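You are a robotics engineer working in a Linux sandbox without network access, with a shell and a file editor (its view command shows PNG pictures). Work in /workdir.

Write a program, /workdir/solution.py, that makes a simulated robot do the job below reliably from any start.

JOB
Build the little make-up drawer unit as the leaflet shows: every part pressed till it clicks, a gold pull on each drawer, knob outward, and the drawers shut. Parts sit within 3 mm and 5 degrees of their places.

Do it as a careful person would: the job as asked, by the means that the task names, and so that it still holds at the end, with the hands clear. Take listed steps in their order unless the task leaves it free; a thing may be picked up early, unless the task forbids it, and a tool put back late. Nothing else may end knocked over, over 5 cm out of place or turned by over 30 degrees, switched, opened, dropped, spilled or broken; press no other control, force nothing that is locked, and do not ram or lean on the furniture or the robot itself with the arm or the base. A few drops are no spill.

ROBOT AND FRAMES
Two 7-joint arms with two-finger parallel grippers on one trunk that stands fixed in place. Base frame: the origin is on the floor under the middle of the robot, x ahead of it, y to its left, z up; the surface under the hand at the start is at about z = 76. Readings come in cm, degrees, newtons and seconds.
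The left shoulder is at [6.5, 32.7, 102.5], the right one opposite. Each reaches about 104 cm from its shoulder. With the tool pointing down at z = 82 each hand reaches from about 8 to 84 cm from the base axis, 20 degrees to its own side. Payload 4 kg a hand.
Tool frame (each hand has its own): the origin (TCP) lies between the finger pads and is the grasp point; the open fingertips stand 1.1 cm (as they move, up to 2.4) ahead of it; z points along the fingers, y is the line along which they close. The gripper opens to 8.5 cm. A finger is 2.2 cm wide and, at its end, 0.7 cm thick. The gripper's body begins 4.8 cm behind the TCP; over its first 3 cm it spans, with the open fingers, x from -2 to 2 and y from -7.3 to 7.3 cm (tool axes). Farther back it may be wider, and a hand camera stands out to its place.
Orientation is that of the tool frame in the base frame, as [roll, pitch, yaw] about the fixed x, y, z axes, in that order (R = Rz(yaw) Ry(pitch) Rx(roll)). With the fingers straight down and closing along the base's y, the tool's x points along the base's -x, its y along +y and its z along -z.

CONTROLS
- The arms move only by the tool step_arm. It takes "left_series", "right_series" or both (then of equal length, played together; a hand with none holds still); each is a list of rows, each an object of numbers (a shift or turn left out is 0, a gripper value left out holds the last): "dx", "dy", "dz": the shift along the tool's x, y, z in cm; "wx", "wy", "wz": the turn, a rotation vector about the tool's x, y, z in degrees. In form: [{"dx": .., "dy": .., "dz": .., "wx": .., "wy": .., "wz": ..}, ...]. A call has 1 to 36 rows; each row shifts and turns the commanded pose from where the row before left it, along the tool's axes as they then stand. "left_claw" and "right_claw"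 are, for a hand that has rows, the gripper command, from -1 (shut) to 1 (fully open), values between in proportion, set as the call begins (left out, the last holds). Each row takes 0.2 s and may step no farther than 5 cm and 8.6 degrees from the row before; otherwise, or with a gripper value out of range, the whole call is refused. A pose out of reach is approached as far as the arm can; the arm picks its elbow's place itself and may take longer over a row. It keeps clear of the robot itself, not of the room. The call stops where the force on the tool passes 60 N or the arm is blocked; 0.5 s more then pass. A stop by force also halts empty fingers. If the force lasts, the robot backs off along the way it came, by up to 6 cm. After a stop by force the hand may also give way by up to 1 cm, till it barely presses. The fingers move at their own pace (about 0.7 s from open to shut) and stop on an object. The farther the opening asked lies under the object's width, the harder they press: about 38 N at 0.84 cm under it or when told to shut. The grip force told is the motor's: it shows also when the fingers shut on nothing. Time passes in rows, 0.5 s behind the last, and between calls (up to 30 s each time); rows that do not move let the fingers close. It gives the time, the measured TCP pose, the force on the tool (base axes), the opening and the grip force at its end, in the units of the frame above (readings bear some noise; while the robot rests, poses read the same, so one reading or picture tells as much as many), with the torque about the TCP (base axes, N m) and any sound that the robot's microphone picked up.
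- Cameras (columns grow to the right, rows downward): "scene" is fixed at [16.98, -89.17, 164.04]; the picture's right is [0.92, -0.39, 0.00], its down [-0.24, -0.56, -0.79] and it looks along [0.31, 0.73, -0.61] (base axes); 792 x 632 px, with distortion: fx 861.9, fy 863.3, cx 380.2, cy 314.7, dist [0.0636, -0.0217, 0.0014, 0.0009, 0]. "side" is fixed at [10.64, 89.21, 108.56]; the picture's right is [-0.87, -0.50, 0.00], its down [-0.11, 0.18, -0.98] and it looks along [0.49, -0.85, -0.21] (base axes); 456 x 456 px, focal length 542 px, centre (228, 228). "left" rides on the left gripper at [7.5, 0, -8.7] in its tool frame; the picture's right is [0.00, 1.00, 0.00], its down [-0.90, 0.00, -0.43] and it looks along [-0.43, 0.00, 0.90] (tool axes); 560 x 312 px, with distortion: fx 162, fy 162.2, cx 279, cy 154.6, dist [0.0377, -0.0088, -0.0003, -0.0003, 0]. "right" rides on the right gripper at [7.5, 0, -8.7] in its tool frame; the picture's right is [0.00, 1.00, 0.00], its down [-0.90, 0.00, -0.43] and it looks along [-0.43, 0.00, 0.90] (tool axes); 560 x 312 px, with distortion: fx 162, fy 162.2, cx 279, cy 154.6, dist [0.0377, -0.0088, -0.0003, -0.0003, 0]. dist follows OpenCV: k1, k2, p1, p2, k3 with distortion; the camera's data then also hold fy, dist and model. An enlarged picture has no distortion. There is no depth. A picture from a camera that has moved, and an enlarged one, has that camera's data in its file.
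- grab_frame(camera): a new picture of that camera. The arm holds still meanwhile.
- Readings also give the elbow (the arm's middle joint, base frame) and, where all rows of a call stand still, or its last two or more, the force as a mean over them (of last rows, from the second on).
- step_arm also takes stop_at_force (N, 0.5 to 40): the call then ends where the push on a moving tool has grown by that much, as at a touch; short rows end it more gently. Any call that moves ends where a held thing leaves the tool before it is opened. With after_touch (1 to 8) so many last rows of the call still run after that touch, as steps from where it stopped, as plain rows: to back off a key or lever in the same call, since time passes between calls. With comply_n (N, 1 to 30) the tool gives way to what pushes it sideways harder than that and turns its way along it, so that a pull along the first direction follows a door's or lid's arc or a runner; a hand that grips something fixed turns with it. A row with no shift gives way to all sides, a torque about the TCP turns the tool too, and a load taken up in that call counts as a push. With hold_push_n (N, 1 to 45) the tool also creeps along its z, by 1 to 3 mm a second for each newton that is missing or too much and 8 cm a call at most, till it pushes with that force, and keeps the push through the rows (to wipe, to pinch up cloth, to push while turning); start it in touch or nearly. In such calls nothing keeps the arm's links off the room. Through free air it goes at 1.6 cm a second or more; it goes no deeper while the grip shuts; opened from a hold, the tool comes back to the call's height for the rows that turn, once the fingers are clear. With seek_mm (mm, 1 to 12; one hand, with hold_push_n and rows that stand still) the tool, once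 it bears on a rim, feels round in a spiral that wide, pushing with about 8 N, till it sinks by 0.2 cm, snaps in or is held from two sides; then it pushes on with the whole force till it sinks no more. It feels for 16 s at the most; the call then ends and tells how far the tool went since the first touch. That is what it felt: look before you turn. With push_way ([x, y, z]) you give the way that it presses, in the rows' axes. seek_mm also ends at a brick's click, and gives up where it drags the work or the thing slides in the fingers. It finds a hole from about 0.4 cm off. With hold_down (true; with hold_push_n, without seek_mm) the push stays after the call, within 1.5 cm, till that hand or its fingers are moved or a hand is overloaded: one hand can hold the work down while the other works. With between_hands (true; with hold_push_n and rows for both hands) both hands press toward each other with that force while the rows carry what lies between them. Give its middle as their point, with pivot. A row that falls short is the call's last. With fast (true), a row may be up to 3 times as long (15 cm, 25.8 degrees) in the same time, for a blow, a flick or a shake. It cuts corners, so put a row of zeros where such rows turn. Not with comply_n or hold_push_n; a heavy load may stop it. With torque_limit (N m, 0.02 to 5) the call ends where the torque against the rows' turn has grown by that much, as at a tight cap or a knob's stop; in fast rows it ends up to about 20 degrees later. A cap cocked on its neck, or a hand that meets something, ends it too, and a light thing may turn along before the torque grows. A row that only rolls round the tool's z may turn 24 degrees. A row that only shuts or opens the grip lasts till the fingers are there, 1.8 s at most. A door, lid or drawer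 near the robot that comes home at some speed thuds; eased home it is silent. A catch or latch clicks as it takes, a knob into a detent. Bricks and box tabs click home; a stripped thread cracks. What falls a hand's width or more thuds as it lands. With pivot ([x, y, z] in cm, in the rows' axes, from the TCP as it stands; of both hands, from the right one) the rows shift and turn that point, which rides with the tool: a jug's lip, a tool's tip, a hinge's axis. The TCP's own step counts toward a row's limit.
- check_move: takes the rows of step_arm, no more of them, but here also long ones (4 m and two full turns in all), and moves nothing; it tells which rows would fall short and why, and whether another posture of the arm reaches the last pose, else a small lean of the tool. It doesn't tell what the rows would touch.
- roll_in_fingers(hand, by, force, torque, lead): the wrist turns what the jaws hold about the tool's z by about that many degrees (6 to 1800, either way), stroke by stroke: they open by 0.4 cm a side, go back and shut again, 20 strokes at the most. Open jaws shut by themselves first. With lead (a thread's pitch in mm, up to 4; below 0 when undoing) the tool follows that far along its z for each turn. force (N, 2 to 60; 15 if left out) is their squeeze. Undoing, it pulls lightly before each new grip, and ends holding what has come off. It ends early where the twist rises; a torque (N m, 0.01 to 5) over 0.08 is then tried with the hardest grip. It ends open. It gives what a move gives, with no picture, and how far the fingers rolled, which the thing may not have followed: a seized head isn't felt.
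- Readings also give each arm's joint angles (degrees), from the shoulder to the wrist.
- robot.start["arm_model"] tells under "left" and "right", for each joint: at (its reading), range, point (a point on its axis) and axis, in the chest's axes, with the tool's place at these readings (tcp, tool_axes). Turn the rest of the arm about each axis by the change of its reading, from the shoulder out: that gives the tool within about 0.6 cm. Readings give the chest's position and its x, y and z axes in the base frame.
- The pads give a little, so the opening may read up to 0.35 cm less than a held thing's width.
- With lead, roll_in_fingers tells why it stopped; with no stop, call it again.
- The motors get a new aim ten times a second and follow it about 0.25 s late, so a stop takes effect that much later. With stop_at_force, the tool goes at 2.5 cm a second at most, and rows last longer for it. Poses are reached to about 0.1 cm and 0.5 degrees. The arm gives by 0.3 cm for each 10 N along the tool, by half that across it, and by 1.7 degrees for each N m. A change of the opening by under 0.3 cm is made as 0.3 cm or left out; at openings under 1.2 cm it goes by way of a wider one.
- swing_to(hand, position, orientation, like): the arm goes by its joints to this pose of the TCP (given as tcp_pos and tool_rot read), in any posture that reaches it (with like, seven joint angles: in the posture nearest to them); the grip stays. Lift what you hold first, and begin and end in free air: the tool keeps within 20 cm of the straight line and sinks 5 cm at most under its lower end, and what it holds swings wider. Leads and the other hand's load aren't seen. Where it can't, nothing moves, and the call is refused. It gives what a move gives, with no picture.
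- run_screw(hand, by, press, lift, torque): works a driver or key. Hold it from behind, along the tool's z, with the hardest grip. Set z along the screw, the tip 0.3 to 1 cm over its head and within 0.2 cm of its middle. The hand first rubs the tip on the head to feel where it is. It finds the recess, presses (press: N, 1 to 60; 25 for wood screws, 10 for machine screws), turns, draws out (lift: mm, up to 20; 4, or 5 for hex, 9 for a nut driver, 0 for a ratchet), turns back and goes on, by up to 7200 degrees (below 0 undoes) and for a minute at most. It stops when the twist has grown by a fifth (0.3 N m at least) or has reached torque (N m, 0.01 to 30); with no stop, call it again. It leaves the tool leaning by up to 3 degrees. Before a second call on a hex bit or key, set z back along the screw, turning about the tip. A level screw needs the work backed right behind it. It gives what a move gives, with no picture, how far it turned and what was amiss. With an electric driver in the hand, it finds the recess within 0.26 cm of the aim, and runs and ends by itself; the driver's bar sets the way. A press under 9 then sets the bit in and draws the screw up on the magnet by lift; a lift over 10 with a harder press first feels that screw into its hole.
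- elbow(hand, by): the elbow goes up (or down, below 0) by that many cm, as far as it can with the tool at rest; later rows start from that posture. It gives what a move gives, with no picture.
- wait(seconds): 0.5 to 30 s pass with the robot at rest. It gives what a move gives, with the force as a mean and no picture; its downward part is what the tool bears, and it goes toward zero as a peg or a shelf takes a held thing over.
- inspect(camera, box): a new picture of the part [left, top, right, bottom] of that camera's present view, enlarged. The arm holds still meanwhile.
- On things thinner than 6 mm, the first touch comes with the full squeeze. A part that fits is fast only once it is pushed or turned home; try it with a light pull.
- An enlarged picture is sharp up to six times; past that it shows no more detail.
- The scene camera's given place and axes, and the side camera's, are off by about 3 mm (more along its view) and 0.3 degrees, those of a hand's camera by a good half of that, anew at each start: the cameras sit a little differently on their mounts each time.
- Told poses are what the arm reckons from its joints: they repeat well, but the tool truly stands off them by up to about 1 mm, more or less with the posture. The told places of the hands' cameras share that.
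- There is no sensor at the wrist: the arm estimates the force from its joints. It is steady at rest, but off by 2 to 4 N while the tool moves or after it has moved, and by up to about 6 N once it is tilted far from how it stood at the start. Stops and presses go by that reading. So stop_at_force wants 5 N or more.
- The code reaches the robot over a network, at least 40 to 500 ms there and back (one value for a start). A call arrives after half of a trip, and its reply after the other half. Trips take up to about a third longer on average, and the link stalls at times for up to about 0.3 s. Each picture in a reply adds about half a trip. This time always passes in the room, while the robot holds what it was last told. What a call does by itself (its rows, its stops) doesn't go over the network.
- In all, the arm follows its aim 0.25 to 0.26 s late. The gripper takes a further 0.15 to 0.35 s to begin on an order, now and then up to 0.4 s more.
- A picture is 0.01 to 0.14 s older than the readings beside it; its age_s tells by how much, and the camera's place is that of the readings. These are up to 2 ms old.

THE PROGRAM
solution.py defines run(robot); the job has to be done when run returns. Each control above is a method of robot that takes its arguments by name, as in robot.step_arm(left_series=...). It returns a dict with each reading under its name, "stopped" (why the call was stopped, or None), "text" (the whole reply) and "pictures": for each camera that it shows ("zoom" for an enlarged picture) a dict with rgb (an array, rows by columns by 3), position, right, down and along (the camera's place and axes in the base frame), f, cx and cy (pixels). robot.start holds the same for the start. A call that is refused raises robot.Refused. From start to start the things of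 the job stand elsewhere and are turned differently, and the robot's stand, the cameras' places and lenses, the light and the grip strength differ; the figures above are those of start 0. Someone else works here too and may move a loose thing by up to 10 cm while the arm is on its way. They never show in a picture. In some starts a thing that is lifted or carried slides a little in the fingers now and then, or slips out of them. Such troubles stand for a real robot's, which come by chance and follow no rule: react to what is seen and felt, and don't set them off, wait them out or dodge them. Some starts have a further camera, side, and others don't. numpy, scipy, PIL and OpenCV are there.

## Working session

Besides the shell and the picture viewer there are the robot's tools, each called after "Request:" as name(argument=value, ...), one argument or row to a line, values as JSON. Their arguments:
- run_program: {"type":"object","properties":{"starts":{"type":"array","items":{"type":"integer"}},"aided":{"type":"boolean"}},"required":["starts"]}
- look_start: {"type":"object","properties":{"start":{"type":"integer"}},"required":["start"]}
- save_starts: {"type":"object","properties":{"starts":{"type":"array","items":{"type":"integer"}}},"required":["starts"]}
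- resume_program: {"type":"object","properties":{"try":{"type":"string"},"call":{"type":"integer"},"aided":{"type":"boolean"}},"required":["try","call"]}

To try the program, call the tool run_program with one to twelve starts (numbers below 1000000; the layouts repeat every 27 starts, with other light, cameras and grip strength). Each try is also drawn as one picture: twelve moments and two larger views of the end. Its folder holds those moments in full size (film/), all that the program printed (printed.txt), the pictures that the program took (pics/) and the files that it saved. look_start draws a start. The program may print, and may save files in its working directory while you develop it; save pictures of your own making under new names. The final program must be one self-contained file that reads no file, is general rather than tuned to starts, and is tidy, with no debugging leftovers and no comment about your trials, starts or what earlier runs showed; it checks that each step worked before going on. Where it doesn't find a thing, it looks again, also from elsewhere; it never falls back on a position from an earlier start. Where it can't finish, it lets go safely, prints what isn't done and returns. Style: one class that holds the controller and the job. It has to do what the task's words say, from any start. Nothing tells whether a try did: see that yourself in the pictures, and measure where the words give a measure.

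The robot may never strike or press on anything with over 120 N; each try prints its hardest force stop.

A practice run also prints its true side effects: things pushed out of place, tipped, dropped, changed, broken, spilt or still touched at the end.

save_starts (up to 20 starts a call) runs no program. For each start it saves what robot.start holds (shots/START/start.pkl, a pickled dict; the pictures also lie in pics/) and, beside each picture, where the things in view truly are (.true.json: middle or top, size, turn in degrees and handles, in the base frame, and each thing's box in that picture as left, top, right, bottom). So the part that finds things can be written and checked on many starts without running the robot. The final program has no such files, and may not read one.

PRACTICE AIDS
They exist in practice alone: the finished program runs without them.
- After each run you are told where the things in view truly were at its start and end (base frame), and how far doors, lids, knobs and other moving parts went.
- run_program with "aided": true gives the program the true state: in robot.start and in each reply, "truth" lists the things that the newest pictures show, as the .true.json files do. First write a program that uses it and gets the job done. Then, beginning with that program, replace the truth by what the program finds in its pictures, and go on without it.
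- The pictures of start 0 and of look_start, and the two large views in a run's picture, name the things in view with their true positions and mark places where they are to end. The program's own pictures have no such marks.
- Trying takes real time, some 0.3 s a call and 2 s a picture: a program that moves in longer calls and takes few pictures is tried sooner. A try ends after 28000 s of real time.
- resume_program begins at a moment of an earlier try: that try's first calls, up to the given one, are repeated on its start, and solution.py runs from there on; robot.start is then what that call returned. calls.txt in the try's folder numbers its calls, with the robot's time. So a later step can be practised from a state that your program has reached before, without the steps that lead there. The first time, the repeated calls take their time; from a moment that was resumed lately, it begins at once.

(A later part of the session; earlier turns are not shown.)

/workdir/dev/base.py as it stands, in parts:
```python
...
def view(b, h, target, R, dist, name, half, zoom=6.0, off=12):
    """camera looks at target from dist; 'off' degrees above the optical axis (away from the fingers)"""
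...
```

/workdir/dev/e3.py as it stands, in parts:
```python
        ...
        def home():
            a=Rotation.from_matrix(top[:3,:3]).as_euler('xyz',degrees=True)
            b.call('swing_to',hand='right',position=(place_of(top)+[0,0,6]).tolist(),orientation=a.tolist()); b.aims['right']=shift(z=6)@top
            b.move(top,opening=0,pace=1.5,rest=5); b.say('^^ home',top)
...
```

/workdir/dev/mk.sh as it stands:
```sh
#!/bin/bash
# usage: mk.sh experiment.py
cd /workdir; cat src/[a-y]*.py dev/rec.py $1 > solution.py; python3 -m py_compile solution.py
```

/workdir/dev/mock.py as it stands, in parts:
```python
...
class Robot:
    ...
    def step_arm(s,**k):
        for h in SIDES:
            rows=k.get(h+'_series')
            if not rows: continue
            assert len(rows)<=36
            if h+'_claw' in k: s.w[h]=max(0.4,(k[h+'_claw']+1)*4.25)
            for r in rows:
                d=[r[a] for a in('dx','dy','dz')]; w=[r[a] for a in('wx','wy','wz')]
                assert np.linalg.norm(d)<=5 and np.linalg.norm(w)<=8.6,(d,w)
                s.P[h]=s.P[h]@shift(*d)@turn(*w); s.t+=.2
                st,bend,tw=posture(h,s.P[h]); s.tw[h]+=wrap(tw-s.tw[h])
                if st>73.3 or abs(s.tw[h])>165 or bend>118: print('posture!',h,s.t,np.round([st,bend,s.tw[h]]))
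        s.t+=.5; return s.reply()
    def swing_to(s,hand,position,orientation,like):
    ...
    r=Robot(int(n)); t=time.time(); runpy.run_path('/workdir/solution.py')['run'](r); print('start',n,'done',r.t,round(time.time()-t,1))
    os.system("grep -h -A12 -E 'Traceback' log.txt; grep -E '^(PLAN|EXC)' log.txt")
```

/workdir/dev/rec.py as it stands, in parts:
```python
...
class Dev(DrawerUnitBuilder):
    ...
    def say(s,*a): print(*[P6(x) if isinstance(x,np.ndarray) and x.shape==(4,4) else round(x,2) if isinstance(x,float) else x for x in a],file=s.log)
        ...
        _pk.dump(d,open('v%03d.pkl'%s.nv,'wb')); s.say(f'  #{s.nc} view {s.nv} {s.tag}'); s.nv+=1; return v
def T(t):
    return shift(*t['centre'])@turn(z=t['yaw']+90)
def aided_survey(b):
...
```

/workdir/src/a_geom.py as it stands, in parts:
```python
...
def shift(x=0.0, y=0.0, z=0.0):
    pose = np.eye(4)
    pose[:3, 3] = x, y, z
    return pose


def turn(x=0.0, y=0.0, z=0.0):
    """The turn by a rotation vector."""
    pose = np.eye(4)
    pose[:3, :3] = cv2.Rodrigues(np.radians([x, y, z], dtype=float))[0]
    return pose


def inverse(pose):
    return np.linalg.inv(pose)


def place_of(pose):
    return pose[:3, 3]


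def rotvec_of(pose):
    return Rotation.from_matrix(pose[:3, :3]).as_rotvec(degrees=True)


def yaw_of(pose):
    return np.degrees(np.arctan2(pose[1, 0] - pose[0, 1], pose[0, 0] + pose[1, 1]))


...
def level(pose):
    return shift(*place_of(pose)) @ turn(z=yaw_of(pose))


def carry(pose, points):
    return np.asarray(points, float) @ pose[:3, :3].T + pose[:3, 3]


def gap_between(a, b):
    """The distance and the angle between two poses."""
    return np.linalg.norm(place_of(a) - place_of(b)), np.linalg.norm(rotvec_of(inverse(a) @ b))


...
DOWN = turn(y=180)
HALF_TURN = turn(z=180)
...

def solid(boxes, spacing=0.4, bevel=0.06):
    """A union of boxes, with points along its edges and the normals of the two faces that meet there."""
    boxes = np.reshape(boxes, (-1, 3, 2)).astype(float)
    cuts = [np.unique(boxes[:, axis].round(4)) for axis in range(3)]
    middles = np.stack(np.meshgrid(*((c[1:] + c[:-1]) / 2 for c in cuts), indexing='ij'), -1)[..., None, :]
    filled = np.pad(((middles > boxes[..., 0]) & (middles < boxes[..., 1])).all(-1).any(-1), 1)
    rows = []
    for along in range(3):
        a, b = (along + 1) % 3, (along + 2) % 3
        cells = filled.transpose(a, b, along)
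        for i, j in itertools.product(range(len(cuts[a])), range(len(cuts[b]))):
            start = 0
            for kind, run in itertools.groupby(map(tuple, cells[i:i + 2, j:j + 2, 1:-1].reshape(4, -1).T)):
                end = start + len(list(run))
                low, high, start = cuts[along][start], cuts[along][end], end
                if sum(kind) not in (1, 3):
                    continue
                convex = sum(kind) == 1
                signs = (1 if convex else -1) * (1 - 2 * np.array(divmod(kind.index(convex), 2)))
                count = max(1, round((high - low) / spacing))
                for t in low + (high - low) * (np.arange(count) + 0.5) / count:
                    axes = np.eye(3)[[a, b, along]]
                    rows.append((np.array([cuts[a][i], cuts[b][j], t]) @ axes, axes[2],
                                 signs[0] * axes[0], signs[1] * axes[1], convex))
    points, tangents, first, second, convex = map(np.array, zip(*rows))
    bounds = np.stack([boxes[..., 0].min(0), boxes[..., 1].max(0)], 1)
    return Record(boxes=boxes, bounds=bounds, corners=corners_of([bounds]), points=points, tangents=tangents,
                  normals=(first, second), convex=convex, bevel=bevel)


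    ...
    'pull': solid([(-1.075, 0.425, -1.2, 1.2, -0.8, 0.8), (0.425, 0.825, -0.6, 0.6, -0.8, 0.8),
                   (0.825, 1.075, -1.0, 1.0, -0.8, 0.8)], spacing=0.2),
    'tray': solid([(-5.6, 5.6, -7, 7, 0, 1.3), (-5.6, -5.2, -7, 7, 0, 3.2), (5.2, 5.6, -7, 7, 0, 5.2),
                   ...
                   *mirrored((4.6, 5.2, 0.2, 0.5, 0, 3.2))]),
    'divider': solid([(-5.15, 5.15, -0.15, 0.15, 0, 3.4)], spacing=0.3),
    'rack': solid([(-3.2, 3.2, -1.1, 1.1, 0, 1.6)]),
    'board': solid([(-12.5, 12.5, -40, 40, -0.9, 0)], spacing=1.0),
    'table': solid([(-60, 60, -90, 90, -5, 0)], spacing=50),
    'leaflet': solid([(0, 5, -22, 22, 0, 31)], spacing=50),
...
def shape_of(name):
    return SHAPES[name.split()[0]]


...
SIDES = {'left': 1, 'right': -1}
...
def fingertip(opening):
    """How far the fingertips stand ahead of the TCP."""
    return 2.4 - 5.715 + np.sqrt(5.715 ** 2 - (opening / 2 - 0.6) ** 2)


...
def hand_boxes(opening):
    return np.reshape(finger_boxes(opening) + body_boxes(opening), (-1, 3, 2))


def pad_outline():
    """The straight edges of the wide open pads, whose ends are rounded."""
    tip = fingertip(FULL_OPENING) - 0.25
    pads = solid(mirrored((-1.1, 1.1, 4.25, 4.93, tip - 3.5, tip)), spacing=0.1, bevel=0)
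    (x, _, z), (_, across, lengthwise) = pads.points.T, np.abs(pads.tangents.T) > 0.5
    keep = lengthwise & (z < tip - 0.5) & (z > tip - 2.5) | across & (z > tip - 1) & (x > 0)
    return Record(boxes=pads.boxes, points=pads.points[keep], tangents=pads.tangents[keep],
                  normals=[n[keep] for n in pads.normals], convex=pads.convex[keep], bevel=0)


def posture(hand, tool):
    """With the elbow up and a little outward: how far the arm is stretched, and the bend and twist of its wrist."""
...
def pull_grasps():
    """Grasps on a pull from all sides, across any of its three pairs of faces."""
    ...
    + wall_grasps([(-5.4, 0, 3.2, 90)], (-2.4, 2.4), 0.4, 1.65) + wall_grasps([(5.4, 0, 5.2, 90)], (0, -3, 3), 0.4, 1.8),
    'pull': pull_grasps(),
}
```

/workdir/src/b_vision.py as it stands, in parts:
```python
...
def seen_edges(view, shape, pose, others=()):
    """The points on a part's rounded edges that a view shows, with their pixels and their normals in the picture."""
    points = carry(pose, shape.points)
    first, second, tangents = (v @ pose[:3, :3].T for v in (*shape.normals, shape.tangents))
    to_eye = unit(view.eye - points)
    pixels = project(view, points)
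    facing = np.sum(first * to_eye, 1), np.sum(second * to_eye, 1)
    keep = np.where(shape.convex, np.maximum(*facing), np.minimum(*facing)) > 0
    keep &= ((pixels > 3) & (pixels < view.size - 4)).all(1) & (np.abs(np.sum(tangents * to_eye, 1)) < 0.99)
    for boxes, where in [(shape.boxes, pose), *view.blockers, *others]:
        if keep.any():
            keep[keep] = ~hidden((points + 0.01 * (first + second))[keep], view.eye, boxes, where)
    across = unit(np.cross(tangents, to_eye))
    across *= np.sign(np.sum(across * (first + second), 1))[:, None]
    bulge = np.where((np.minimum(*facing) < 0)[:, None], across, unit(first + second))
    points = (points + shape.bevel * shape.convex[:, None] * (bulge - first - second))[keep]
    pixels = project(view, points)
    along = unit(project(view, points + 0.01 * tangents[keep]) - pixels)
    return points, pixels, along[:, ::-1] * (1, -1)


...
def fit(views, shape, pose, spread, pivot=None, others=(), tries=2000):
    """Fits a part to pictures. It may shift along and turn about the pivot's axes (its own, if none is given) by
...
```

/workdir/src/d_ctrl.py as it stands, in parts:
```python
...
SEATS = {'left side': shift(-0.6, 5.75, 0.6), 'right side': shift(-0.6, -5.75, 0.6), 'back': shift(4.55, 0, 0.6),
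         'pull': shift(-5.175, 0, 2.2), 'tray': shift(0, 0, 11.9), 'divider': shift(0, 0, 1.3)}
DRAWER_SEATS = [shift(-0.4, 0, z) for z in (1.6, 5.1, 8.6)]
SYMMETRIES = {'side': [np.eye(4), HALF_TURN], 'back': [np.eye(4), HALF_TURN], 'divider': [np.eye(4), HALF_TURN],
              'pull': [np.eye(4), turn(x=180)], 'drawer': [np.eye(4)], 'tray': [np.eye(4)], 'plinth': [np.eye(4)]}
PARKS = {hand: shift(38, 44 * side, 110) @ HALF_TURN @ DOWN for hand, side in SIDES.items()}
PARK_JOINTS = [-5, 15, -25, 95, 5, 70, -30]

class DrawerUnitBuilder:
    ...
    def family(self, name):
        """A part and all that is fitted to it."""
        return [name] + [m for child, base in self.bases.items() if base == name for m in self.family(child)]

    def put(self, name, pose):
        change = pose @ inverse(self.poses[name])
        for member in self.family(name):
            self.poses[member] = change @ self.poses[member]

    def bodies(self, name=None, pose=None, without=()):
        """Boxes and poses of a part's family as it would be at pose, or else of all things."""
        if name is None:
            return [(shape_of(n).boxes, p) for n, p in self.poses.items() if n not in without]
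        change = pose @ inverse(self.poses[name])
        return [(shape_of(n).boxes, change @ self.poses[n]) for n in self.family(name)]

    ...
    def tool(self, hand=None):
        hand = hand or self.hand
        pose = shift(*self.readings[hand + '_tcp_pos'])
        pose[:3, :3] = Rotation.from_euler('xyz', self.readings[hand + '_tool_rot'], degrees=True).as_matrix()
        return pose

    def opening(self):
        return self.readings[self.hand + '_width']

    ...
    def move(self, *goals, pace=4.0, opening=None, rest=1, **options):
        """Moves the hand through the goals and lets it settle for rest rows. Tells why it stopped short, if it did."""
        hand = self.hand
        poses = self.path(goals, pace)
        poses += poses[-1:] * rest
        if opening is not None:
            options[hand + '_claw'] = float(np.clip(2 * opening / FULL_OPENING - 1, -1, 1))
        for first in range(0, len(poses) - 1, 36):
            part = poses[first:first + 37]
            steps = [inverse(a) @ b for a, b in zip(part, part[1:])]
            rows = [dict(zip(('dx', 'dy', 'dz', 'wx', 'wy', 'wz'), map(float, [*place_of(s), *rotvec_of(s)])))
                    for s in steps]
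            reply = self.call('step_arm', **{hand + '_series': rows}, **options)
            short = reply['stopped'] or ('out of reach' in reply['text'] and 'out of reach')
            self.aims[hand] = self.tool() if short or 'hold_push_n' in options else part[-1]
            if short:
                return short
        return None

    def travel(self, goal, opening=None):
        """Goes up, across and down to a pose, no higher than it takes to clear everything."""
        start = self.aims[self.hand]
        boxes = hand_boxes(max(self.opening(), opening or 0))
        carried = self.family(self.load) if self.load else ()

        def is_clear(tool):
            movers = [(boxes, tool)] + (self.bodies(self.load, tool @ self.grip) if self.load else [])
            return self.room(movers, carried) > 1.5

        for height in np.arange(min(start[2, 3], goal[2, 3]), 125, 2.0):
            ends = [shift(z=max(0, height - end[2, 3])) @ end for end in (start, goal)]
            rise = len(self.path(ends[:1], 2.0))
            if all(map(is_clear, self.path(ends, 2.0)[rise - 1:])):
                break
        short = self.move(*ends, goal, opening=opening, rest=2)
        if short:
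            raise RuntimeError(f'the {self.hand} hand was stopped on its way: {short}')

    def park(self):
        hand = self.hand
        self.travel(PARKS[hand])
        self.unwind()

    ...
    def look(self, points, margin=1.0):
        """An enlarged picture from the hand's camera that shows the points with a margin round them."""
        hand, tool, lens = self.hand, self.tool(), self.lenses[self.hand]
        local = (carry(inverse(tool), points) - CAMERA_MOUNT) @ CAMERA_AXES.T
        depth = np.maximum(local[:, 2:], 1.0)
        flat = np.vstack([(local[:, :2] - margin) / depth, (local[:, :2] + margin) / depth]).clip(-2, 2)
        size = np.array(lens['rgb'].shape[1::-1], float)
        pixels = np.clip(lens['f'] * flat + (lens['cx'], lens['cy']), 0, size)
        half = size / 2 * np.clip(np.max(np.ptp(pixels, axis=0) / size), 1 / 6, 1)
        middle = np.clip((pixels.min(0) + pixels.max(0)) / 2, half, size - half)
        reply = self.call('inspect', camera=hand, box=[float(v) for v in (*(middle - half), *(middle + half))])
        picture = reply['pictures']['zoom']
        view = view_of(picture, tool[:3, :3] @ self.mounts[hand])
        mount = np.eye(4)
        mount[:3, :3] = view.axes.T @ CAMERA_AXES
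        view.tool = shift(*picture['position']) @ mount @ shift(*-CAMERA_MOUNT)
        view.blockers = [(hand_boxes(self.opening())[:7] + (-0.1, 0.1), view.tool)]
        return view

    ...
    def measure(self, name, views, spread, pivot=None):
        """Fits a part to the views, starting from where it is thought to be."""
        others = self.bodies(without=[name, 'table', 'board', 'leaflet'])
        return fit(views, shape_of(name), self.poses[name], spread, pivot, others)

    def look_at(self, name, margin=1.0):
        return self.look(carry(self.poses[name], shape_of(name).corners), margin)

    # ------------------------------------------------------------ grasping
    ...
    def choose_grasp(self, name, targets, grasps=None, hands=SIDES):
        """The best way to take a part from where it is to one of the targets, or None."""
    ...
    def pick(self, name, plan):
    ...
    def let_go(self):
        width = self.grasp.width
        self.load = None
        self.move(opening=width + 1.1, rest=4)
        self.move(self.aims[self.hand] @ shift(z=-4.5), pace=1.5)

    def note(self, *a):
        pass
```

```bash
cd /workdir && for s in 0 19 9; do echo == $s; grep -E '^(held|err|touch|RESULT|EXC)|seek_mm' runs/010_start$s/log.txt | sed "s/.*seek_mm.*\]  */   SEEK /" | cut -c1-230 | if [ $s = 0 ]; then tail -n 10; else cat; fi; done
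```

```text
== 0
touch [ 0.01  0.05 -0.05  0.29 -0.29 -0.15] heard: snap
RESULT pull 1 push noise [0. 0.] high -0.16 [ 0.04  0.02 -0.18  0.39 -0.19  0.05] heard: snap
held [-0.19  0.05 -0.13 -0.17 -0.07  0.06] 0.7239189
err [-0.13  0.15  0.88 -0.43  0.33 -0.27]
touch [-0.05  0.13 -0.25 -0.44  0.03 -0.17] 
RESULT pull 2 push noise [-0.08  0.06] high -0.34 [ 0.01  0.12 -0.38 -0.24 -0.77 -0.22] heard: snap
held [ 0.02  0.06  0.03 -0.01  0.81  0.03] 0.8397587
err [ 0.19 -0.    0.57  0.77 -0.33  0.46]
touch [ 0.17 -0.04 -0.18  0.27 -0.44  0.46] heard: snap
RESULT pull 3 push noise [0.05 0.14] high -0.29 [ 0.12 -0.15 -0.21  0.37 -0.53  0.56] heard: snap
== 19
held [-0.   -0.    0.02  0.06 -0.3   0.  ] 0.94871795
err [-0.01 -0.02  1.33 -0.26 -0.04  0.05]
touch [-0.11 -0.07  0.21 -0.35  0.16  0.02] 
RESULT side 1 push noise [ 0. -0.] high 0.1 [ 0.1   0.05  0.11  0.13 -0.44 -0.05] heard: snap
held [-0.03  0.01 -0.02 -0.09  0.05  0.03] 0.531638
err [-0.1  -0.01 -0.32  0.03  0.25  0.27]
touch [-0.11 -0.   -0.44  0.03  0.25  0.17] 
RESULT side 2 push noise [ 0. -0.] high -0.47 [-0.04 -0.   -1.42 -0.07  0.45  0.27] heard: snap
held [ 0.   -0.01 -0.    0.    0.   -0.01] 0.7407407
err [-0.08 -0.05  0.51 -0.06 -0.07 -0.37]
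touch [ 0.03 -0.07 -0.37 -0.06 -0.15 -0.32] 
RESULT back push noise [-0.  0.] high -0.39 [ 0.11  0.01 -0.53  0.24 -0.5  -0.42] heard: snap
held [-0.09 -0.04 -0.06 -0.03  0.57 -0.  ] 0.9447311
err [-0.15  0.01  1.78 -0.13  0.14 -0.09]
touch [-0.1   0.01  1.47 -0.13  0.14 -0.09] 
   SEEK stopped in row 10 (left hand): it sank and bears again, or is held from two sides; the commanded pose is now the measure ['the left tool went since the first touch: [-0.09, 0.15, -1.57]', 'heard: snap']
RESULT pull 1 seek noise [0. 0.] high 1.52 [-0.17  0.16 -0.12 -0.23 -0.66 -0.1 ] heard: snap
held [ 0.02 -0.01  0.04  0.07  0.35 -0.01] 0.8298558
err [ 0.11 -0.14  1.87  0.18  0.38 -0.26]
touch [ 0.04 -0.09  1.62  0.18 -0.02 -0.46] 
   SEEK stopped in row 10 (right hand): it sank and bears again, or is held from two sides; the commanded pose is now the measur ['the right tool went since the first touch: [-0.51, 0.36, -1.7]', 'heard: snap']
RESULT pull 2 seek noise [-0.04 -0.09] high 1.47 [-0.42  0.26  0.    0.17 -1.92 -0.56] heard: snap
held [-0.15  0.05 -0.09 -0.04  0.34  0.04] 0.9293604
err [ 0.04 -0.16  1.79 -0.1  -0.07  0.02]
touch [ 0.05 -0.12  0.04 -0.3  -0.07  0.12] heard: snap
RESULT pull 3 push noise [-0.06 -0.14] high -0.04 [ 0.04 -0.01 -0.09 -0.2  -0.47 -0.07] heard: snap
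== 9
held [-0.07 -0.    0.02 -0.01 -0.63 -0.03] 0.962963
err [ 0.03  0.06  1.29  0.09 -0.16 -0.18]
touch [ 0.01  0.06  0.94  0.09 -0.16 -0.08] 
   SEEK stopped in row 10 (right hand): it sank and bears again, or is held from two sides; the commanded pose is now the measur ['the right tool went since the first touch: [0.06, 0.0, -0.84]', 'heard: snap']
RESULT side 1 seek noise [ 0. -0.] high 0.85 [ 0.08 -0.01  0.09 -0.3  -0.36 -0.29] heard: snap
held [ 0.03  0.    0.02 -0.01 -0.48  0.01] 1.0
err [ 0.08  0.04  1.28  0.15 -0.38 -0.02]
touch [-0.05  0.06  0.88  0.15 -0.28 -0.02] 
   SEEK stopped in row 10 (right hand): it sank and bears again, or is held from two sides; the commanded pose is now the measur ['the right tool went since the first touch: [0.1, -0.03, -0.83]', 'heard: snap']
RESULT side 2 seek noise [0. 0.] high 0.86 [-0.08  0.04  0.08  0.15  0.42 -0.12] heard: snap
held [-0.03 -0.01 -0.    0.04 -0.15 -0.03] 0.85714287
err [-0.01  0.01  1.25 -0.09  0.18 -0.21]
touch [ 0.03 -0.02  0.19 -0.09  0.18 -0.21] 
RESULT back push noise [ 0. -0.] high 0.2 [ 0.18  0.13  0.12  0.41 -0.13 -0.37] 
held [-0.07  0.05  0.03 -0.02 -0.03  0.03] 0.734361
err [-0.    0.01  1.96  0.   -0.32 -0.17]
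touch [-0.02 -0.05  1.57  0.   -0.32 -0.17] 
   SEEK stopped in row 10 (left hand): it sank and bears again, or is held from two sides; the commanded pose is now the measure ['the left tool went since the first touch: [-0.12, 0.01, -0.23]', 'heard: snap']
RESULT pull 1 seek noise [-0.  0.] high 1.41 [-0.11 -0.07 -0.09  0.4  -1.92  0.02] heard: snap
held [-0.07 -0.05 -0.01  0.08  1.09 -0.06] 0.8258325
err [-0.02 -0.07  1.88 -0.02 -0.04 -0.03]
touch [ 0.04 -0.07  0.16 -0.02 -0.04 -0.03] 
RESULT pull 2 push noise [-0.03 -0.09] high 0.1 [ 0.12 -0.12 -0.01 -0.12 -0.74  0.07] heard: snap
held [-0.04  0.05  0.01 -0.05 -0.3   0.04] 0.8443181
err [ 0.04 -0.14  0.53 -0.31  0.68 -0.23]
touch [ 0.08 -0.08 -0.03 -0.21  0.58 -0.23] heard: snap
RESULT pull 3 push noise [-0.   -0.15] high -0.08 [ 0.12 -0.07 -0.18  0.09  0.18 -0.23] heard: snap
```

```bash
cd /workdir && python3 - <<'EOF'
s=open('src/a_geom.py').read()
s=s.replace("def solid(boxes, spacing=0.4, bevel=0.06):","def solid(boxes, density=5, bevel=0.06):")
s=s.replace("""                count = max(1, round((high - low) / spacing))
                for t in low + (high - low) * (np.arange(count) + 0.5) / count:
""","""                for t in np.linspace(low, high, int(density * np.sqrt(high - low)) + 3)[1:-1]:
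""")
s=s.replace("convex=convex, bevel=bevel)\n","convex=convex, bevel=bevel * convex)\n\n\n"+'''def joined(shapes, poses):
    """One shape made of several that are turned by right angles at most."""
    boxes = np.vstack([np.sort(carry(p, s.boxes.transpose(0, 2, 1)).transpose(0, 2, 1)) for s, p in zip(shapes, poses)])
    tangents, first, second = (np.vstack([v @ p[:3, :3].T for v, p in zip(vectors, poses)])
                               for vectors in zip(*((s.tangents, *s.normals) for s in shapes)))
    return Record(boxes=boxes, points=np.vstack([carry(p, s.points) for s, p in zip(shapes, poses)]), tangents=tangents,
                  normals=(first, second), convex=np.concatenate([s.convex for s in shapes]),
                  bevel=np.concatenate([s.bevel for s in shapes]))
''')
s=s.replace("spacing=0.2)","density=7)").replace("0, 3.4)], spacing=0.3)","0, 3.4)])").replace(", spacing=1.0)",")").replace("spacing=50","density=0").replace("spacing=0.1, bevel=0)","density=15, bevel=0)").replace("convex=pads.convex[keep], bevel=0)","convex=pads.convex[keep], bevel=pads.bevel[keep])")
s=s.replace("""    'pull': pull_grasps(),
}
""","""    'pull': pull_grasps(),
}
KNOB_GRASPS = [Record(pose=shift(-6.3, 0, 2.45) @ turn(y=-lean) @ HALF_TURN @ DOWN @ shift(z=0.6 - fingertip(2.4)), width=2.4,
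                      cost=((lean - 45) / 20) ** 2) for lean in (35, 45, 55)]
""")
open('src/a_geom.py','w').write(s)
s=open('src/b_vision.py').read()
s=s.replace("shape.bevel * shape.convex[:, None] *","shape.bevel[:, None] *")
open('src/b_vision.py','w').write(s)
s=open('src/d_ctrl.py').read()
s=s.replace("view.blockers = [(hand_boxes(self.opening())[:7] + (-0.1, 0.1), view.tool)]","view.blockers = [(hand_boxes(self.opening() + 0.1)[:6] + (-0.05, 0.05), view.tool)]")
s=s.replace('''        others = self.bodies(without=[name, 'table', 'board', 'leaflet'])
        return fit(views, shape_of(name), self.poses[name], spread, pivot, others)
''','''        members, pose = self.family(name), self.poses[name]
        shape = joined([shape_of(m) for m in members], [inverse(pose) @ self.poses[m] for m in members])
        return fit(views, shape, pose, spread, pivot, self.bodies(without=members + ['table', 'board', 'leaflet']))
''')
s=s.replace('''    def look_at(self, name, margin=1.0):
        return self.look(carry(self.poses[name], shape_of(name).corners), margin)
''','''    def outline(self, *names):
        return np.vstack([carry(self.poses[m], shape_of(m).corners) for name in names for m in self.family(name)])

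    def look_at(self, *names, margin=1.0):
        return self.look(self.outline(*names), margin)
''')
s=s.replace('''            self.aims[hand] = self.tool() if short or 'hold_push_n' in options else part[-1]
''','''            self.aims[hand] = self.tool() if short else part[-1]
''')
s=s.replace('''    def opening(self):
''','''    def force(self):
        return np.array(self.readings[self.hand + '_ft_force'])

    def opening(self):
''')
s=s.replace('''    def travel(self, goal, opening=None):''','''    def resync(self):
        """In free air: takes up any large gap between the pose thought to be commanded and the measured one."""
        distance, angle = gap_between(self.aims[self.hand], self.tool())
        if distance > 0.2 or angle > 1:
            goal, self.aims[self.hand] = self.aims[self.hand], self.tool()
            self.move(goal, pace=1.5, rest=2)

    def creep(self, goals):
        """Goes to each goal in turn and makes up for what the joints' friction left of the step before."""
        lead, twist = np.zeros(3), np.zeros(3)
        for goal in goals:
            trim = shift(*place_of(goal) + lead) @ turn(*twist) @ shift(*-place_of(goal))
            self.move(trim @ goal, pace=0.5, rest=1)
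            lead += 0.8 * (place_of(goal) - place_of(self.tool()))
            twist += 0.7 * rotvec_of(goal @ inverse(self.tool()))
            self.note('creep', inverse(self.tool() @ self.grip) @ goal @ self.grip)

    def nudge(self, way, **options):
        return self.move(shift(*way) @ self.aims[self.hand], **{'pace': 0.4, **options})

    def travel(self, goal, opening=None):''')
s=s.replace('''        self.move(self.aims[self.hand] @ shift(z=-4.5), pace=1.5)
''','''        self.move(self.aims[self.hand] @ shift(z=-4.5), pace=1.5, rest=2)
        self.resync()

    def set_down(self, target):
        goal = target @ inverse(self.grip)
        self.travel(shift(z=2) @ goal)
        self.move(shift(z=0.4) @ goal, shift(z=-0.15) @ goal, pace=0.5)
        name = self.load
        self.let_go()
        self.put(name, target)

    # ------------------------------------------------------------ pressing

    def press(self, limit, calm):
        """Presses straight down, harder and harder, till something clicks; then eases off."""
        while 'snap' not in self.heard and (self.force() - calm)[2] < limit:
            self.nudge([*0.03 * (self.force() - calm)[:2], -0.45])
        self.note('pressed', self.force() - calm, self.heard)
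        self.move(self.tool(), pace=0.5)
        return 'snap' in self.heard

    def press_in(self, base, seat, depth):
        """With the held part over its seat in base: finds the way in and presses it home."""
        name = self.load
        goal = self.poses[base] @ seat @ inverse(self.grip)
        self.creep([shift(z=depth + above) @ goal for above in (1.2, 0.8, 0.5, 0.25)])
        self.heard, calm = '', self.force()
        self.nudge([0, 0, -0.85], pace=0.3)
        high = self.tool()[2, 3] - goal[2, 3]
        self.note('touch', name, inverse(self.poses[base] @ seat) @ self.poses[name], self.force() - calm)
        if high > depth - 0.3:
            self.move(self.tool(), pace=0.5)
            self.move(rest=10, hold_push_n=15, seek_mm=3, push_way=(-self.tool()[2, :3]).tolist())
            self.aims[self.hand] = shift(z=-max(0, (self.force() - calm)[2]) / STIFFNESS) @ self.tool()
            high = self.tool()[2, 3] - goal[2, 3]
            self.note('sought', name, inverse(self.poses[base] @ seat) @ self.poses[name], self.force() - calm)
        if high > depth - 0.3 and 'snap' not in self.heard:
            return False
        return self.press(32, calm)
''')
s=s.replace("PARK_JOINTS =","STIFFNESS = 14.0\nPARK_JOINTS =")
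open('src/d_ctrl.py','w').write(s)
s=open('dev/rec.py').read()
s=s.replace("def T(t):","""def watch(b,pts,tag):
    h=b.hand; o=[x for x in SIDES if x!=h][0]; ld=b.load; b.load=None; b.hand=o; t=b.tag; b.tag='watch '+tag; b.look(pts,1.0); b.tag=t; b.hand=h; b.load=ld
def T(t):""")
open('dev/rec.py','w').write(s)
EOF
cat > dev/e2.py <<'EOF'

def update(b,name,base,vs):
    p,sh=b.measure(base,vs,(.2,.2,.1,.4,.4,1)); b.say('base',inverse(b.poses[base])@p,sh)
    if sh>.4: b.put(base,p)
    piv=b.tool()@shift(z=1.4)
    p,sh=b.measure(name,vs,(.3,.05,.3,.8,2.5,.4),piv); b.say('held',inverse(piv)@p@inverse(b.poses[name])@piv,sh)
    if sh>.4: b.grip=inverse(b.tool())@p; b.put(name,p)
def job(b,name,base,seat,depth,grasps=None):
    root=base if base!='tray' else 'plinth'
    plan=b.choose_grasp(name,[b.poses[base]@seat@s for s in SYMMETRIES[name.split()[0]]],grasps)
    b.say('PLAN',name,plan.hand,plan.cost,plan.play,plan.grasp.pose)
    b.tag='pick '+name; b.pick(name,plan)
    seat=inverse(b.poses[base])@plan.target
    b.nudge([0,0,3.2],pace=1.0)
    b.tag='hover '+name
    if name=='back':
        end=shift(0.8,0,3)@plan.target@inverse(b.grip); b.move(shift(y=b.aims[b.hand][1,3]-end[1,3],z=.3)@end,end)
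        b.move(shift(-.8,0,0)@end,pace=.5,rest=2)
    elif name=='tray':
        b.travel(shift(-13,0,3)@plan.target@inverse(b.grip)); update(b,name,root,[b.look_at(root),b.look_at(name)])
        watch(b,b.outline(name),'tray')
        b.travel(shift(z=depth+2)@b.poses[base]@seat@inverse(b.grip))
    else: b.travel(shift(z=depth+2)@plan.target@inverse(b.grip))
    for k in range(3):
        vs=[b.look_at(name,root,margin=.5)]
        if name.startswith('pull'): vs.append(b.look(np.vstack([b.outline(name),carry(plan.target,shape_of(name).corners)]),.5))
        else: watch(b,b.outline(name,root),name)
        if name!='tray': update(b,name,root,vs)
        ok=b.press_in(base,seat,depth); b.say('RESULT',name,k,ok)
        if ok: break
        b.move(shift(z=depth+2.5)@b.poses[base]@seat@inverse(b.grip),pace=1,rest=2); b.resync()
    if not ok: raise RuntimeError('failed')
    p=b.poses[name]@inverse(seat); p=level(p); p[2,3]=b.poses[base][2,3]
    b.let_go(); b.put(root,p@inverse(b.poses[base])@b.poses[root]); b.put(name,b.poses[base]@seat); b.bases[name]=base
def slide(b,name,seat):
    def at(out): return b.poses['plinth']@seat@shift(-out,0,.13)@inverse(b.grip)
    plan=b.choose_grasp(name,[b.poses['plinth']@seat],KNOB_GRASPS)
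    b.say('PLAN',name,plan.hand,plan.cost,plan.play,plan.grasp.pose)
    b.tag='pick '+name; b.pick(name,plan); b.nudge([0,0,2],pace=1)
    b.travel(at(12)); b.tag='mouth '+name
    update(b,name,'plinth',[b.look_at(name,'plinth',margin=.5)]); watch(b,b.outline(name,'plinth'),name)
    b.creep([at(o) for o in (11.2,10.6,10.1,9.7)]); b.heard=''; calm=b.force()
    w=b.poses['plinth'][:3,0]
    b.nudge(1.8*w); b.say('in',b.force()-calm); b.tag='entered'
    update(b,name,'plinth',[b.look_at(name,'plinth',margin=.5)])
    b.move(at(4),at(0.0),pace=.8); b.say('home',b.force()-calm,b.heard); b.tag='home'
    update(b,name,'plinth',[b.look_at(name,'plinth',margin=.5)]); b.say('rel',inverse(b.poses['plinth']@seat)@b.poses[name])
    b.nudge(.5*w,pace=.2); b.say('beyond',b.force()-calm,b.heard)
    update(b,name,'plinth',[b.look_at(name,'plinth',margin=.5)]); b.say('rel',inverse(b.poses['plinth']@seat)@b.poses[name])
    b.let_go(); b.put(name,b.poses['plinth']@seat)
def main(b):
    aided_survey(b)
    for h,sg in SIDES.items():
        c=place_of(b.poses['plinth']); PARKS[h]=shift(c[0]-21,c[1]+sg*30,102)@turn(z=-sg*50)@turn(y=-52)@HALF_TURN@DOWN
        b.hand=h; b.move(PARKS[h]); b.say(posture(h,PARKS[h])); b.hand=None
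    b.unwind=lambda:None
    s=sorted(['side 1','side 2'],key=lambda n:-b.poses[n][1,3])
    job(b,s[0],'plinth',SEATS['left side'],1.0)
    job(b,s[1],'plinth',SEATS['right side'],1.0)
    job(b,'back','plinth',SEATS['back'],1.0)
    ds=sorted([n for n in b.poses if n.startswith('drawer')],key=lambda n:b.poses[n][1,3]); ps=sorted([n for n in b.poses if n.startswith('pull')],key=lambda n:b.poses[n][1,3])
    for i,(d,p) in enumerate(zip(ds,ps)):
        if abs(yaw_of(b.poses[d]))>45 or i==1:
            t=b.poses['plinth']@shift(-12.5,0,0); plan=b.choose_grasp(d,[t]); b.say('PLAN',d,plan.hand,plan.cost,plan.grasp.pose); b.tag='pick '+d; b.pick(d,plan); b.nudge([0,0,2],pace=1); b.set_down(t)
        job(b,p,d,SEATS['pull'],1.6)
        slide(b,d,DRAWER_SEATS[i])
    job(b,'tray','plinth',SEATS['tray'],0.9)
    job(b,'divider','tray',SEATS['divider'],1.9)
    b.park()
EOF
dev/mk.sh dev/e2.py; sed -i "s/s.t+=.5; return s.reply()/s.t+=.5; return s.reply(text='heard: snap')/" dev/mock.py;  python3 dev/mock.py 0 21 9
```

```text
PLAN side 1 right 1.85 0.9 [  -0.69   -0.     12.4  -173.87    0.    -46.59]
PLAN side 2 right 0.31 0.9 [  -0.36   -0.     12.54 -178.46    0.    -23.49]
PLAN back left 3.39 0.9 [   0.      1.89   12.54  104.09 -104.09   37.89]
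PLAN pull 2 left 2.52 0.9 [  -1.48   -0.      2.34 -178.46    0.    -23.49]
PLAN drawer 1 right 1.47 0.9 [  -7.31   -0.      3.9  -171.67    0.    -54.13]
PLAN drawer 2 left 0.5 [  -4.55   -0.      3.38 -127.28  127.28    0.  ]
PLAN pull 3 left 1.01 0.9 [ -0.85   0.     1.82   0.   180.     0.  ]
PLAN drawer 2 right 1.78 0.9 [  -7.31   -0.      3.9  -171.67    0.    -54.13]
PLAN drawer 3 left 0.5 [  -4.55   -0.      3.38 -127.28  127.28    0.  ]
PLAN pull 1 left 0.0 0.9 [  -0.     -0.      1.83 -127.28  127.28    0.  ]
PLAN drawer 3 right 1.78 0.9 [  -7.31   -0.      3.9  -171.67    0.    -54.13]
PLAN tray right 0.44 0.9 [  -0.36   -6.8     4.14 -178.46    0.    -23.49]
PLAN divider right 2.19 0.55 [  0.69  -0.     4.41 173.87  -0.   -46.59]
PLAN side 1 right 1.91 0.9 [  -0.69   -0.     12.4  -173.87    0.    -46.59]
PLAN side 2 right 0.49 0.9 [  -1.86   -0.     12.54 -178.46    0.    -23.49]
PLAN back right 7.46 0.9 [ -0.    -2.06  12.38 -97.52 -97.52 -45.48]
PLAN pull 3 left 0.5 0.9 [  -0.     -0.      1.83 -127.28  127.28    0.  ]
PLAN drawer 2 left 1.34 0.9 [  -7.31   -0.      3.9  -171.67    0.    -54.13]
PLAN drawer 1 left 0.0 [  -4.55   -0.      3.38 -127.28  127.28    0.  ]
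PLAN pull 1 left 0.5 0.9 [  -0.85   -0.      1.82 -180.      0.      0.  ]
PLAN drawer 1 left 1.47 0.9 [  -7.31   -0.      3.9  -171.67    0.    -54.13]
PLAN drawer 3 left 1.1 [ -0.    -5.25   3.38   0.   180.     0.  ]
PLAN pull 2 left 0.0 0.9 [  -0.     -0.      1.83 -127.28  127.28    0.  ]
PLAN drawer 3 left 1.47 0.9 [  -7.31   -0.      3.9  -171.67    0.    -54.13]
PLAN tray left 0.33 0.9 [  -0.36    6.8     4.14 -178.46    0.    -23.49]
PLAN divider right 3.9 0.55 [  -0.69   -0.      4.41 -173.87    0.    -46.59]
Traceback (most recent call last):
  File "/workdir/solution.py", line 790, in run
    try: main(b)
         ~~~~^^^
  File "/workdir/solution.py", line 857, in main
    slide(b,d,DRAWER_SEATS[i])
    ~~~~~^^^^^^^^^^^^^^^^^^^^^
  File "/workdir/solution.py", line 829, in slide
    b.say('PLAN',name,plan.hand,plan.cost,plan.play,plan.grasp.pose)
                      ^^^^^^^^^
AttributeError: 'NoneType' object has no attribute 'hand'

PLAN side 1 right 1.12 0.9 [  -1.86   -0.     12.54 -178.46    0.    -23.49]
PLAN side 2 right 0.28 0.9 [  -0.36   -0.     12.54 -178.46    0.    -23.49]
PLAN back right 7.15 0.9 [  -0.     -0.89   12.54 -104.09 -104.09  -37.89]
PLAN pull 3 left 0.62 0.9 [  -0.     -0.      1.83 -127.28  127.28    0.  ]
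PLAN drawer 2 left 1.0 0.9 [  -7.31   -0.      3.9  -171.67    0.    -54.13]
PLAN drawer 1 left 0.0 [  -4.55   -0.      3.38 -127.28  127.28    0.  ]
PLAN pull 2 left 0.5 0.9 [  -0.85   -0.      1.82 -180.      0.      0.  ]
PLAN drawer 1 left 1.06 0.9 [  -7.31   -0.      3.9  -171.67    0.    -54.13]
PLAN pull 1 left 0.01 0.9 [  -0.     -0.      1.83 -127.28  127.28    0.  ]
posture! right 110.9000000000007 [ 30.   4. 221.]
posture! right 111.1000000000007 [ 31.  13. 251.]
posture! right 111.30000000000071 [ 33.  21. 252.]
posture! right 111.50000000000071 [ 35.  27. 252.]
posture! right 111.70000000000071 [ 38.  33. 251.]
posture! right 111.90000000000072 [ 42.  38. 251.]
posture! right 112.10000000000072 [ 45.  42. 252.]
posture! right 112.30000000000072 [ 49.  47. 253.]
posture! right 112.50000000000072 [ 54.  52. 254.]
posture! right 112.70000000000073 [ 58.  58. 256.]
posture! right 112.90000000000073 [ 63.  64. 258.]
posture! right 113.10000000000073 [ 63.  64. 258.]
posture! right 113.30000000000074 [ 63.  64. 258.]
posture! right 113.50000000000074 [ 63.  64. 258.]
posture! right 114.20000000000074 [ 63.  63. 258.]
posture! right 114.40000000000074 [ 63.  62. 258.]
posture! right 114.60000000000075 [ 63.  61. 258.]
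posture! right 114.80000000000075 [ 63.  61. 258.]
posture! right 115.00000000000075 [ 63.  61. 258.]
posture! right 115.20000000000076 [ 63.  61. 258.]
posture! right 115.90000000000076 [ 63.  61. 258.]
posture! right 116.10000000000076 [ 63.  61. 258.]
posture! right 116.30000000000076 [ 63.  61. 258.]
posture! right 116.50000000000077 [ 63.  61. 258.]
posture! right 116.70000000000077 [ 63.  61. 258.]
posture! right 117.40000000000077 [ 63.  61. 259.]
posture! right 117.60000000000078 [ 63.  62. 260.]
posture! right 117.80000000000078 [ 63.  62. 260.]
posture! right 118.50000000000078 [ 63.  62. 260.]
posture! right 118.70000000000078 [ 60.  59. 255.]
posture! right 118.90000000000079 [ 57.  56. 251.]
posture! right 119.10000000000079 [ 54.  54. 247.]
posture! right 119.3000000000008 [ 51.  52. 243.]
posture! right 119.5000000000008 [ 48.  50. 239.]
posture! right 119.7000000000008 [ 48.  50. 239.]
posture! right 119.9000000000008 [ 48.  50. 239.]
posture! right 120.1000000000008 [ 48.  50. 239.]
posture! right 120.80000000000081 [ 48.  50. 240.]
posture! right 121.00000000000081 [ 48.  50. 240.]
posture! right 121.20000000000081 [ 48.  50. 240.]
posture! right 121.90000000000082 [ 48.  50. 241.]
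posture! right 122.10000000000082 [ 49.  49. 241.]
posture! right 122.30000000000082 [ 49.  49. 241.]
posture! right 123.00000000000082 [ 49.  49. 241.]
posture! right 123.20000000000083 [ 49.  49. 242.]
posture! right 123.40000000000083 [ 49.  49. 242.]
posture! right 124.10000000000083 [ 49.  49. 242.]
posture! right 124.30000000000084 [ 49.  49. 242.]
posture! right 125.00000000000084 [ 49.  49. 243.]
posture! right 125.20000000000084 [ 49.  49. 243.]
posture! right 125.40000000000084 [ 50.  49. 244.]
posture! right 125.60000000000085 [ 50.  49. 245.]
posture! right 125.80000000000085 [ 50.  48. 245.]
posture! right 126.00000000000085 [ 50.  48. 245.]
posture! right 126.70000000000086 [ 51.  48. 246.]
posture! right 126.90000000000086 [ 51.  48. 248.]
posture! right 127.10000000000086 [ 51.  48. 249.]
posture! right 127.30000000000086 [ 52.  47. 250.]
posture! right 127.50000000000087 [ 52.  47. 251.]
posture! right 127.70000000000087 [ 53.  47. 253.]
posture! right 127.90000000000087 [ 53.  47. 254.]
posture! right 128.10000000000088 [ 54.  47. 255.]
posture! right 128.30000000000086 [ 54.  46. 257.]
posture! right 128.50000000000085 [ 55.  46. 258.]
posture! right 128.70000000000084 [ 55.  46. 258.]
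posture! right 129.40000000000083 [ 55.  46. 259.]
posture! right 129.60000000000082 [ 55.  46. 259.]
posture! right 129.8000000000008 [ 55.  46. 259.]
posture! right 130.0000000000008 [ 55.  46. 259.]
posture! right 130.70000000000078 [ 55.  46. 259.]
posture! right 130.90000000000077 [ 55.  46. 259.]
posture! right 131.10000000000076 [ 55.  46. 259.]
posture! right 131.30000000000075 [ 55.  46. 259.]
posture! right 132.00000000000074 [ 55.  47. 259.]
posture! right 132.20000000000073 [ 55.  47. 260.]
posture! right 132.40000000000072 [ 54.  48. 260.]
posture! right 132.6000000000007 [ 54.  49. 260.]
posture! right 132.8000000000007 [ 54.  49. 260.]
posture! right 133.00000000000068 [ 54.  49. 260.]
posture! right 133.70000000000067 [ 54.  49. 260.]
posture! right 133.90000000000066 [ 53.  47. 251.]
posture! right 134.10000000000065 [ 52.  46. 243.]
posture! right 134.30000000000064 [ 51.  45. 235.]
posture! right 134.50000000000063 [ 50.  43. 226.]
posture! right 134.7000000000006 [ 49.  42. 218.]
posture! right 134.9000000000006 [ 48.  40. 209.]
posture! right 135.1000000000006 [ 47.  39. 201.]
posture! right 135.30000000000058 [ 46.  38. 193.]
posture! right 135.50000000000057 [ 46.  36. 184.]
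posture! right 135.70000000000056 [ 45.  35. 176.]
posture! right 135.90000000000055 [ 44.  34. 168.]
posture! right 140.1000000000003 [  32.    4. -169.]
posture! right 140.3000000000003 [  32.    7. -179.]
posture! right 140.50000000000028 [  32.    9. -187.]
posture! right 140.70000000000027 [  32.   12. -195.]
posture! right 141.40000000000026 [  32.   14. -203.]
posture! right 141.60000000000025 [  32.   17. -210.]
posture! right 141.80000000000024 [  32.   19. -217.]
posture! right 142.00000000000023 [  32.   22. -225.]
posture! right 142.20000000000022 [  32.   25. -232.]
posture! right 142.4000000000002 [  32.   27. -239.]
posture! right 142.6000000000002 [  32.   30. -246.]
posture! right 142.80000000000018 [  32.   30. -246.]
posture! right 143.00000000000017 [  32.   30. -246.]
posture! right 143.20000000000016 [  32.   30. -246.]
posture! right 187.4999999999983 [  32.   30. -246.]
posture! right 187.69999999999828 [  31.   20. -249.]
posture! right 187.89999999999827 [  30.   10. -246.]
posture! right 318.6999999999928 [ 70. 121. -15.]
posture! right 318.8999999999928 [ 70. 119. -10.]
start 0 done 339.8999999999919 6.6
start 21 done 302.09999999999394 6.1
EXC
start 9 done 213.19999999999743 3.7
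```

```bash
cd /workdir && python3 - <<'EOF'
s=open('dev/mock.py').read()
s=s.replace("if st>73.3 or abs(s.tw[h])>165 or bend>118: print('posture!',h,s.t,np.round([st,bend,s.tw[h]]))","""if st>73.3 or abs(s.tw[h])>165 or bend>118 or bend<12:
                    if s.t>getattr(s,'last',-99)+20: print('posture!',h,round(s.t),np.round([st,bend,s.tw[h]]))
                    s.last=s.t""")
s=s.replace("; grep -E '^(PLAN|EXC)' log.txt","")
open('dev/mock.py','w').write(s)
s=open('dev/e2.py').read()
s=s.replace("shift(c[0]-21,c[1]+sg*30,102)@turn(z=-sg*50)@turn(y=-52)@HALF_TURN@DOWN","shift(c[0]-18,c[1]+sg*36,108)@turn(z=-sg*20)@turn(y=-22)@HALF_TURN@DOWN")
s=s.replace("if abs(yaw_of(b.poses[d]))>45 or i==1:","if not b.choose_grasp(d,[b.poses['plinth']@DRAWER_SEATS[i]],KNOB_GRASPS) or i==1:")
open('dev/e2.py','w').write(s)
EOF
dev/mk.sh dev/e2.py; python3 dev/mock.py 0 21 9 15 19 2
```

```text
Traceback (most recent call last):
  File "/workdir/solution.py", line 790, in run
    try: main(b)
         ~~~~^^^
  File "/workdir/solution.py", line 856, in main
    job(b,p,d,SEATS['pull'],1.6)
    ~~~^^^^^^^^^^^^^^^^^^^^^^^^^
  File "/workdir/solution.py", line 802, in job
    b.say('PLAN',name,plan.hand,plan.cost,plan.play,plan.grasp.pose)
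                      ^^^^^^^^^
AttributeError: 'NoneType' object has no attribute 'hand'

Traceback (most recent call last):
  File "/workdir/solution.py", line 790, in run
    try: main(b)
         ~~~~^^^
  File "/workdir/solution.py", line 856, in main
    job(b,p,d,SEATS['pull'],1.6)
    ~~~^^^^^^^^^^^^^^^^^^^^^^^^^
  File "/workdir/solution.py", line 802, in job
    b.say('PLAN',name,plan.hand,plan.cost,plan.play,plan.grasp.pose)
                      ^^^^^^^^^
AttributeError: 'NoneType' object has no attribute 'hand'

Traceback (most recent call last):
  File "/workdir/solution.py", line 790, in run
    try: main(b)
         ~~~~^^^
  File "/workdir/solution.py", line 856, in main
    job(b,p,d,SEATS['pull'],1.6)
    ~~~^^^^^^^^^^^^^^^^^^^^^^^^^
  File "/workdir/solution.py", line 802, in job
    b.say('PLAN',name,plan.hand,plan.cost,plan.play,plan.grasp.pose)
                      ^^^^^^^^^
AttributeError: 'NoneType' object has no attribute 'hand'

posture! left 230 [ 73. 118. 126.]
start 0 done 293.59999999999417 7.3
start 21 done 295.69999999999425 6.5
start 9 done 303.69999999999374 6.0
EXC
start 15 done 142.4000000000003 4.1
EXC
start 19 done 139.40000000000043 4.4
EXC
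start 2 done 156.3999999999997 4.8
```

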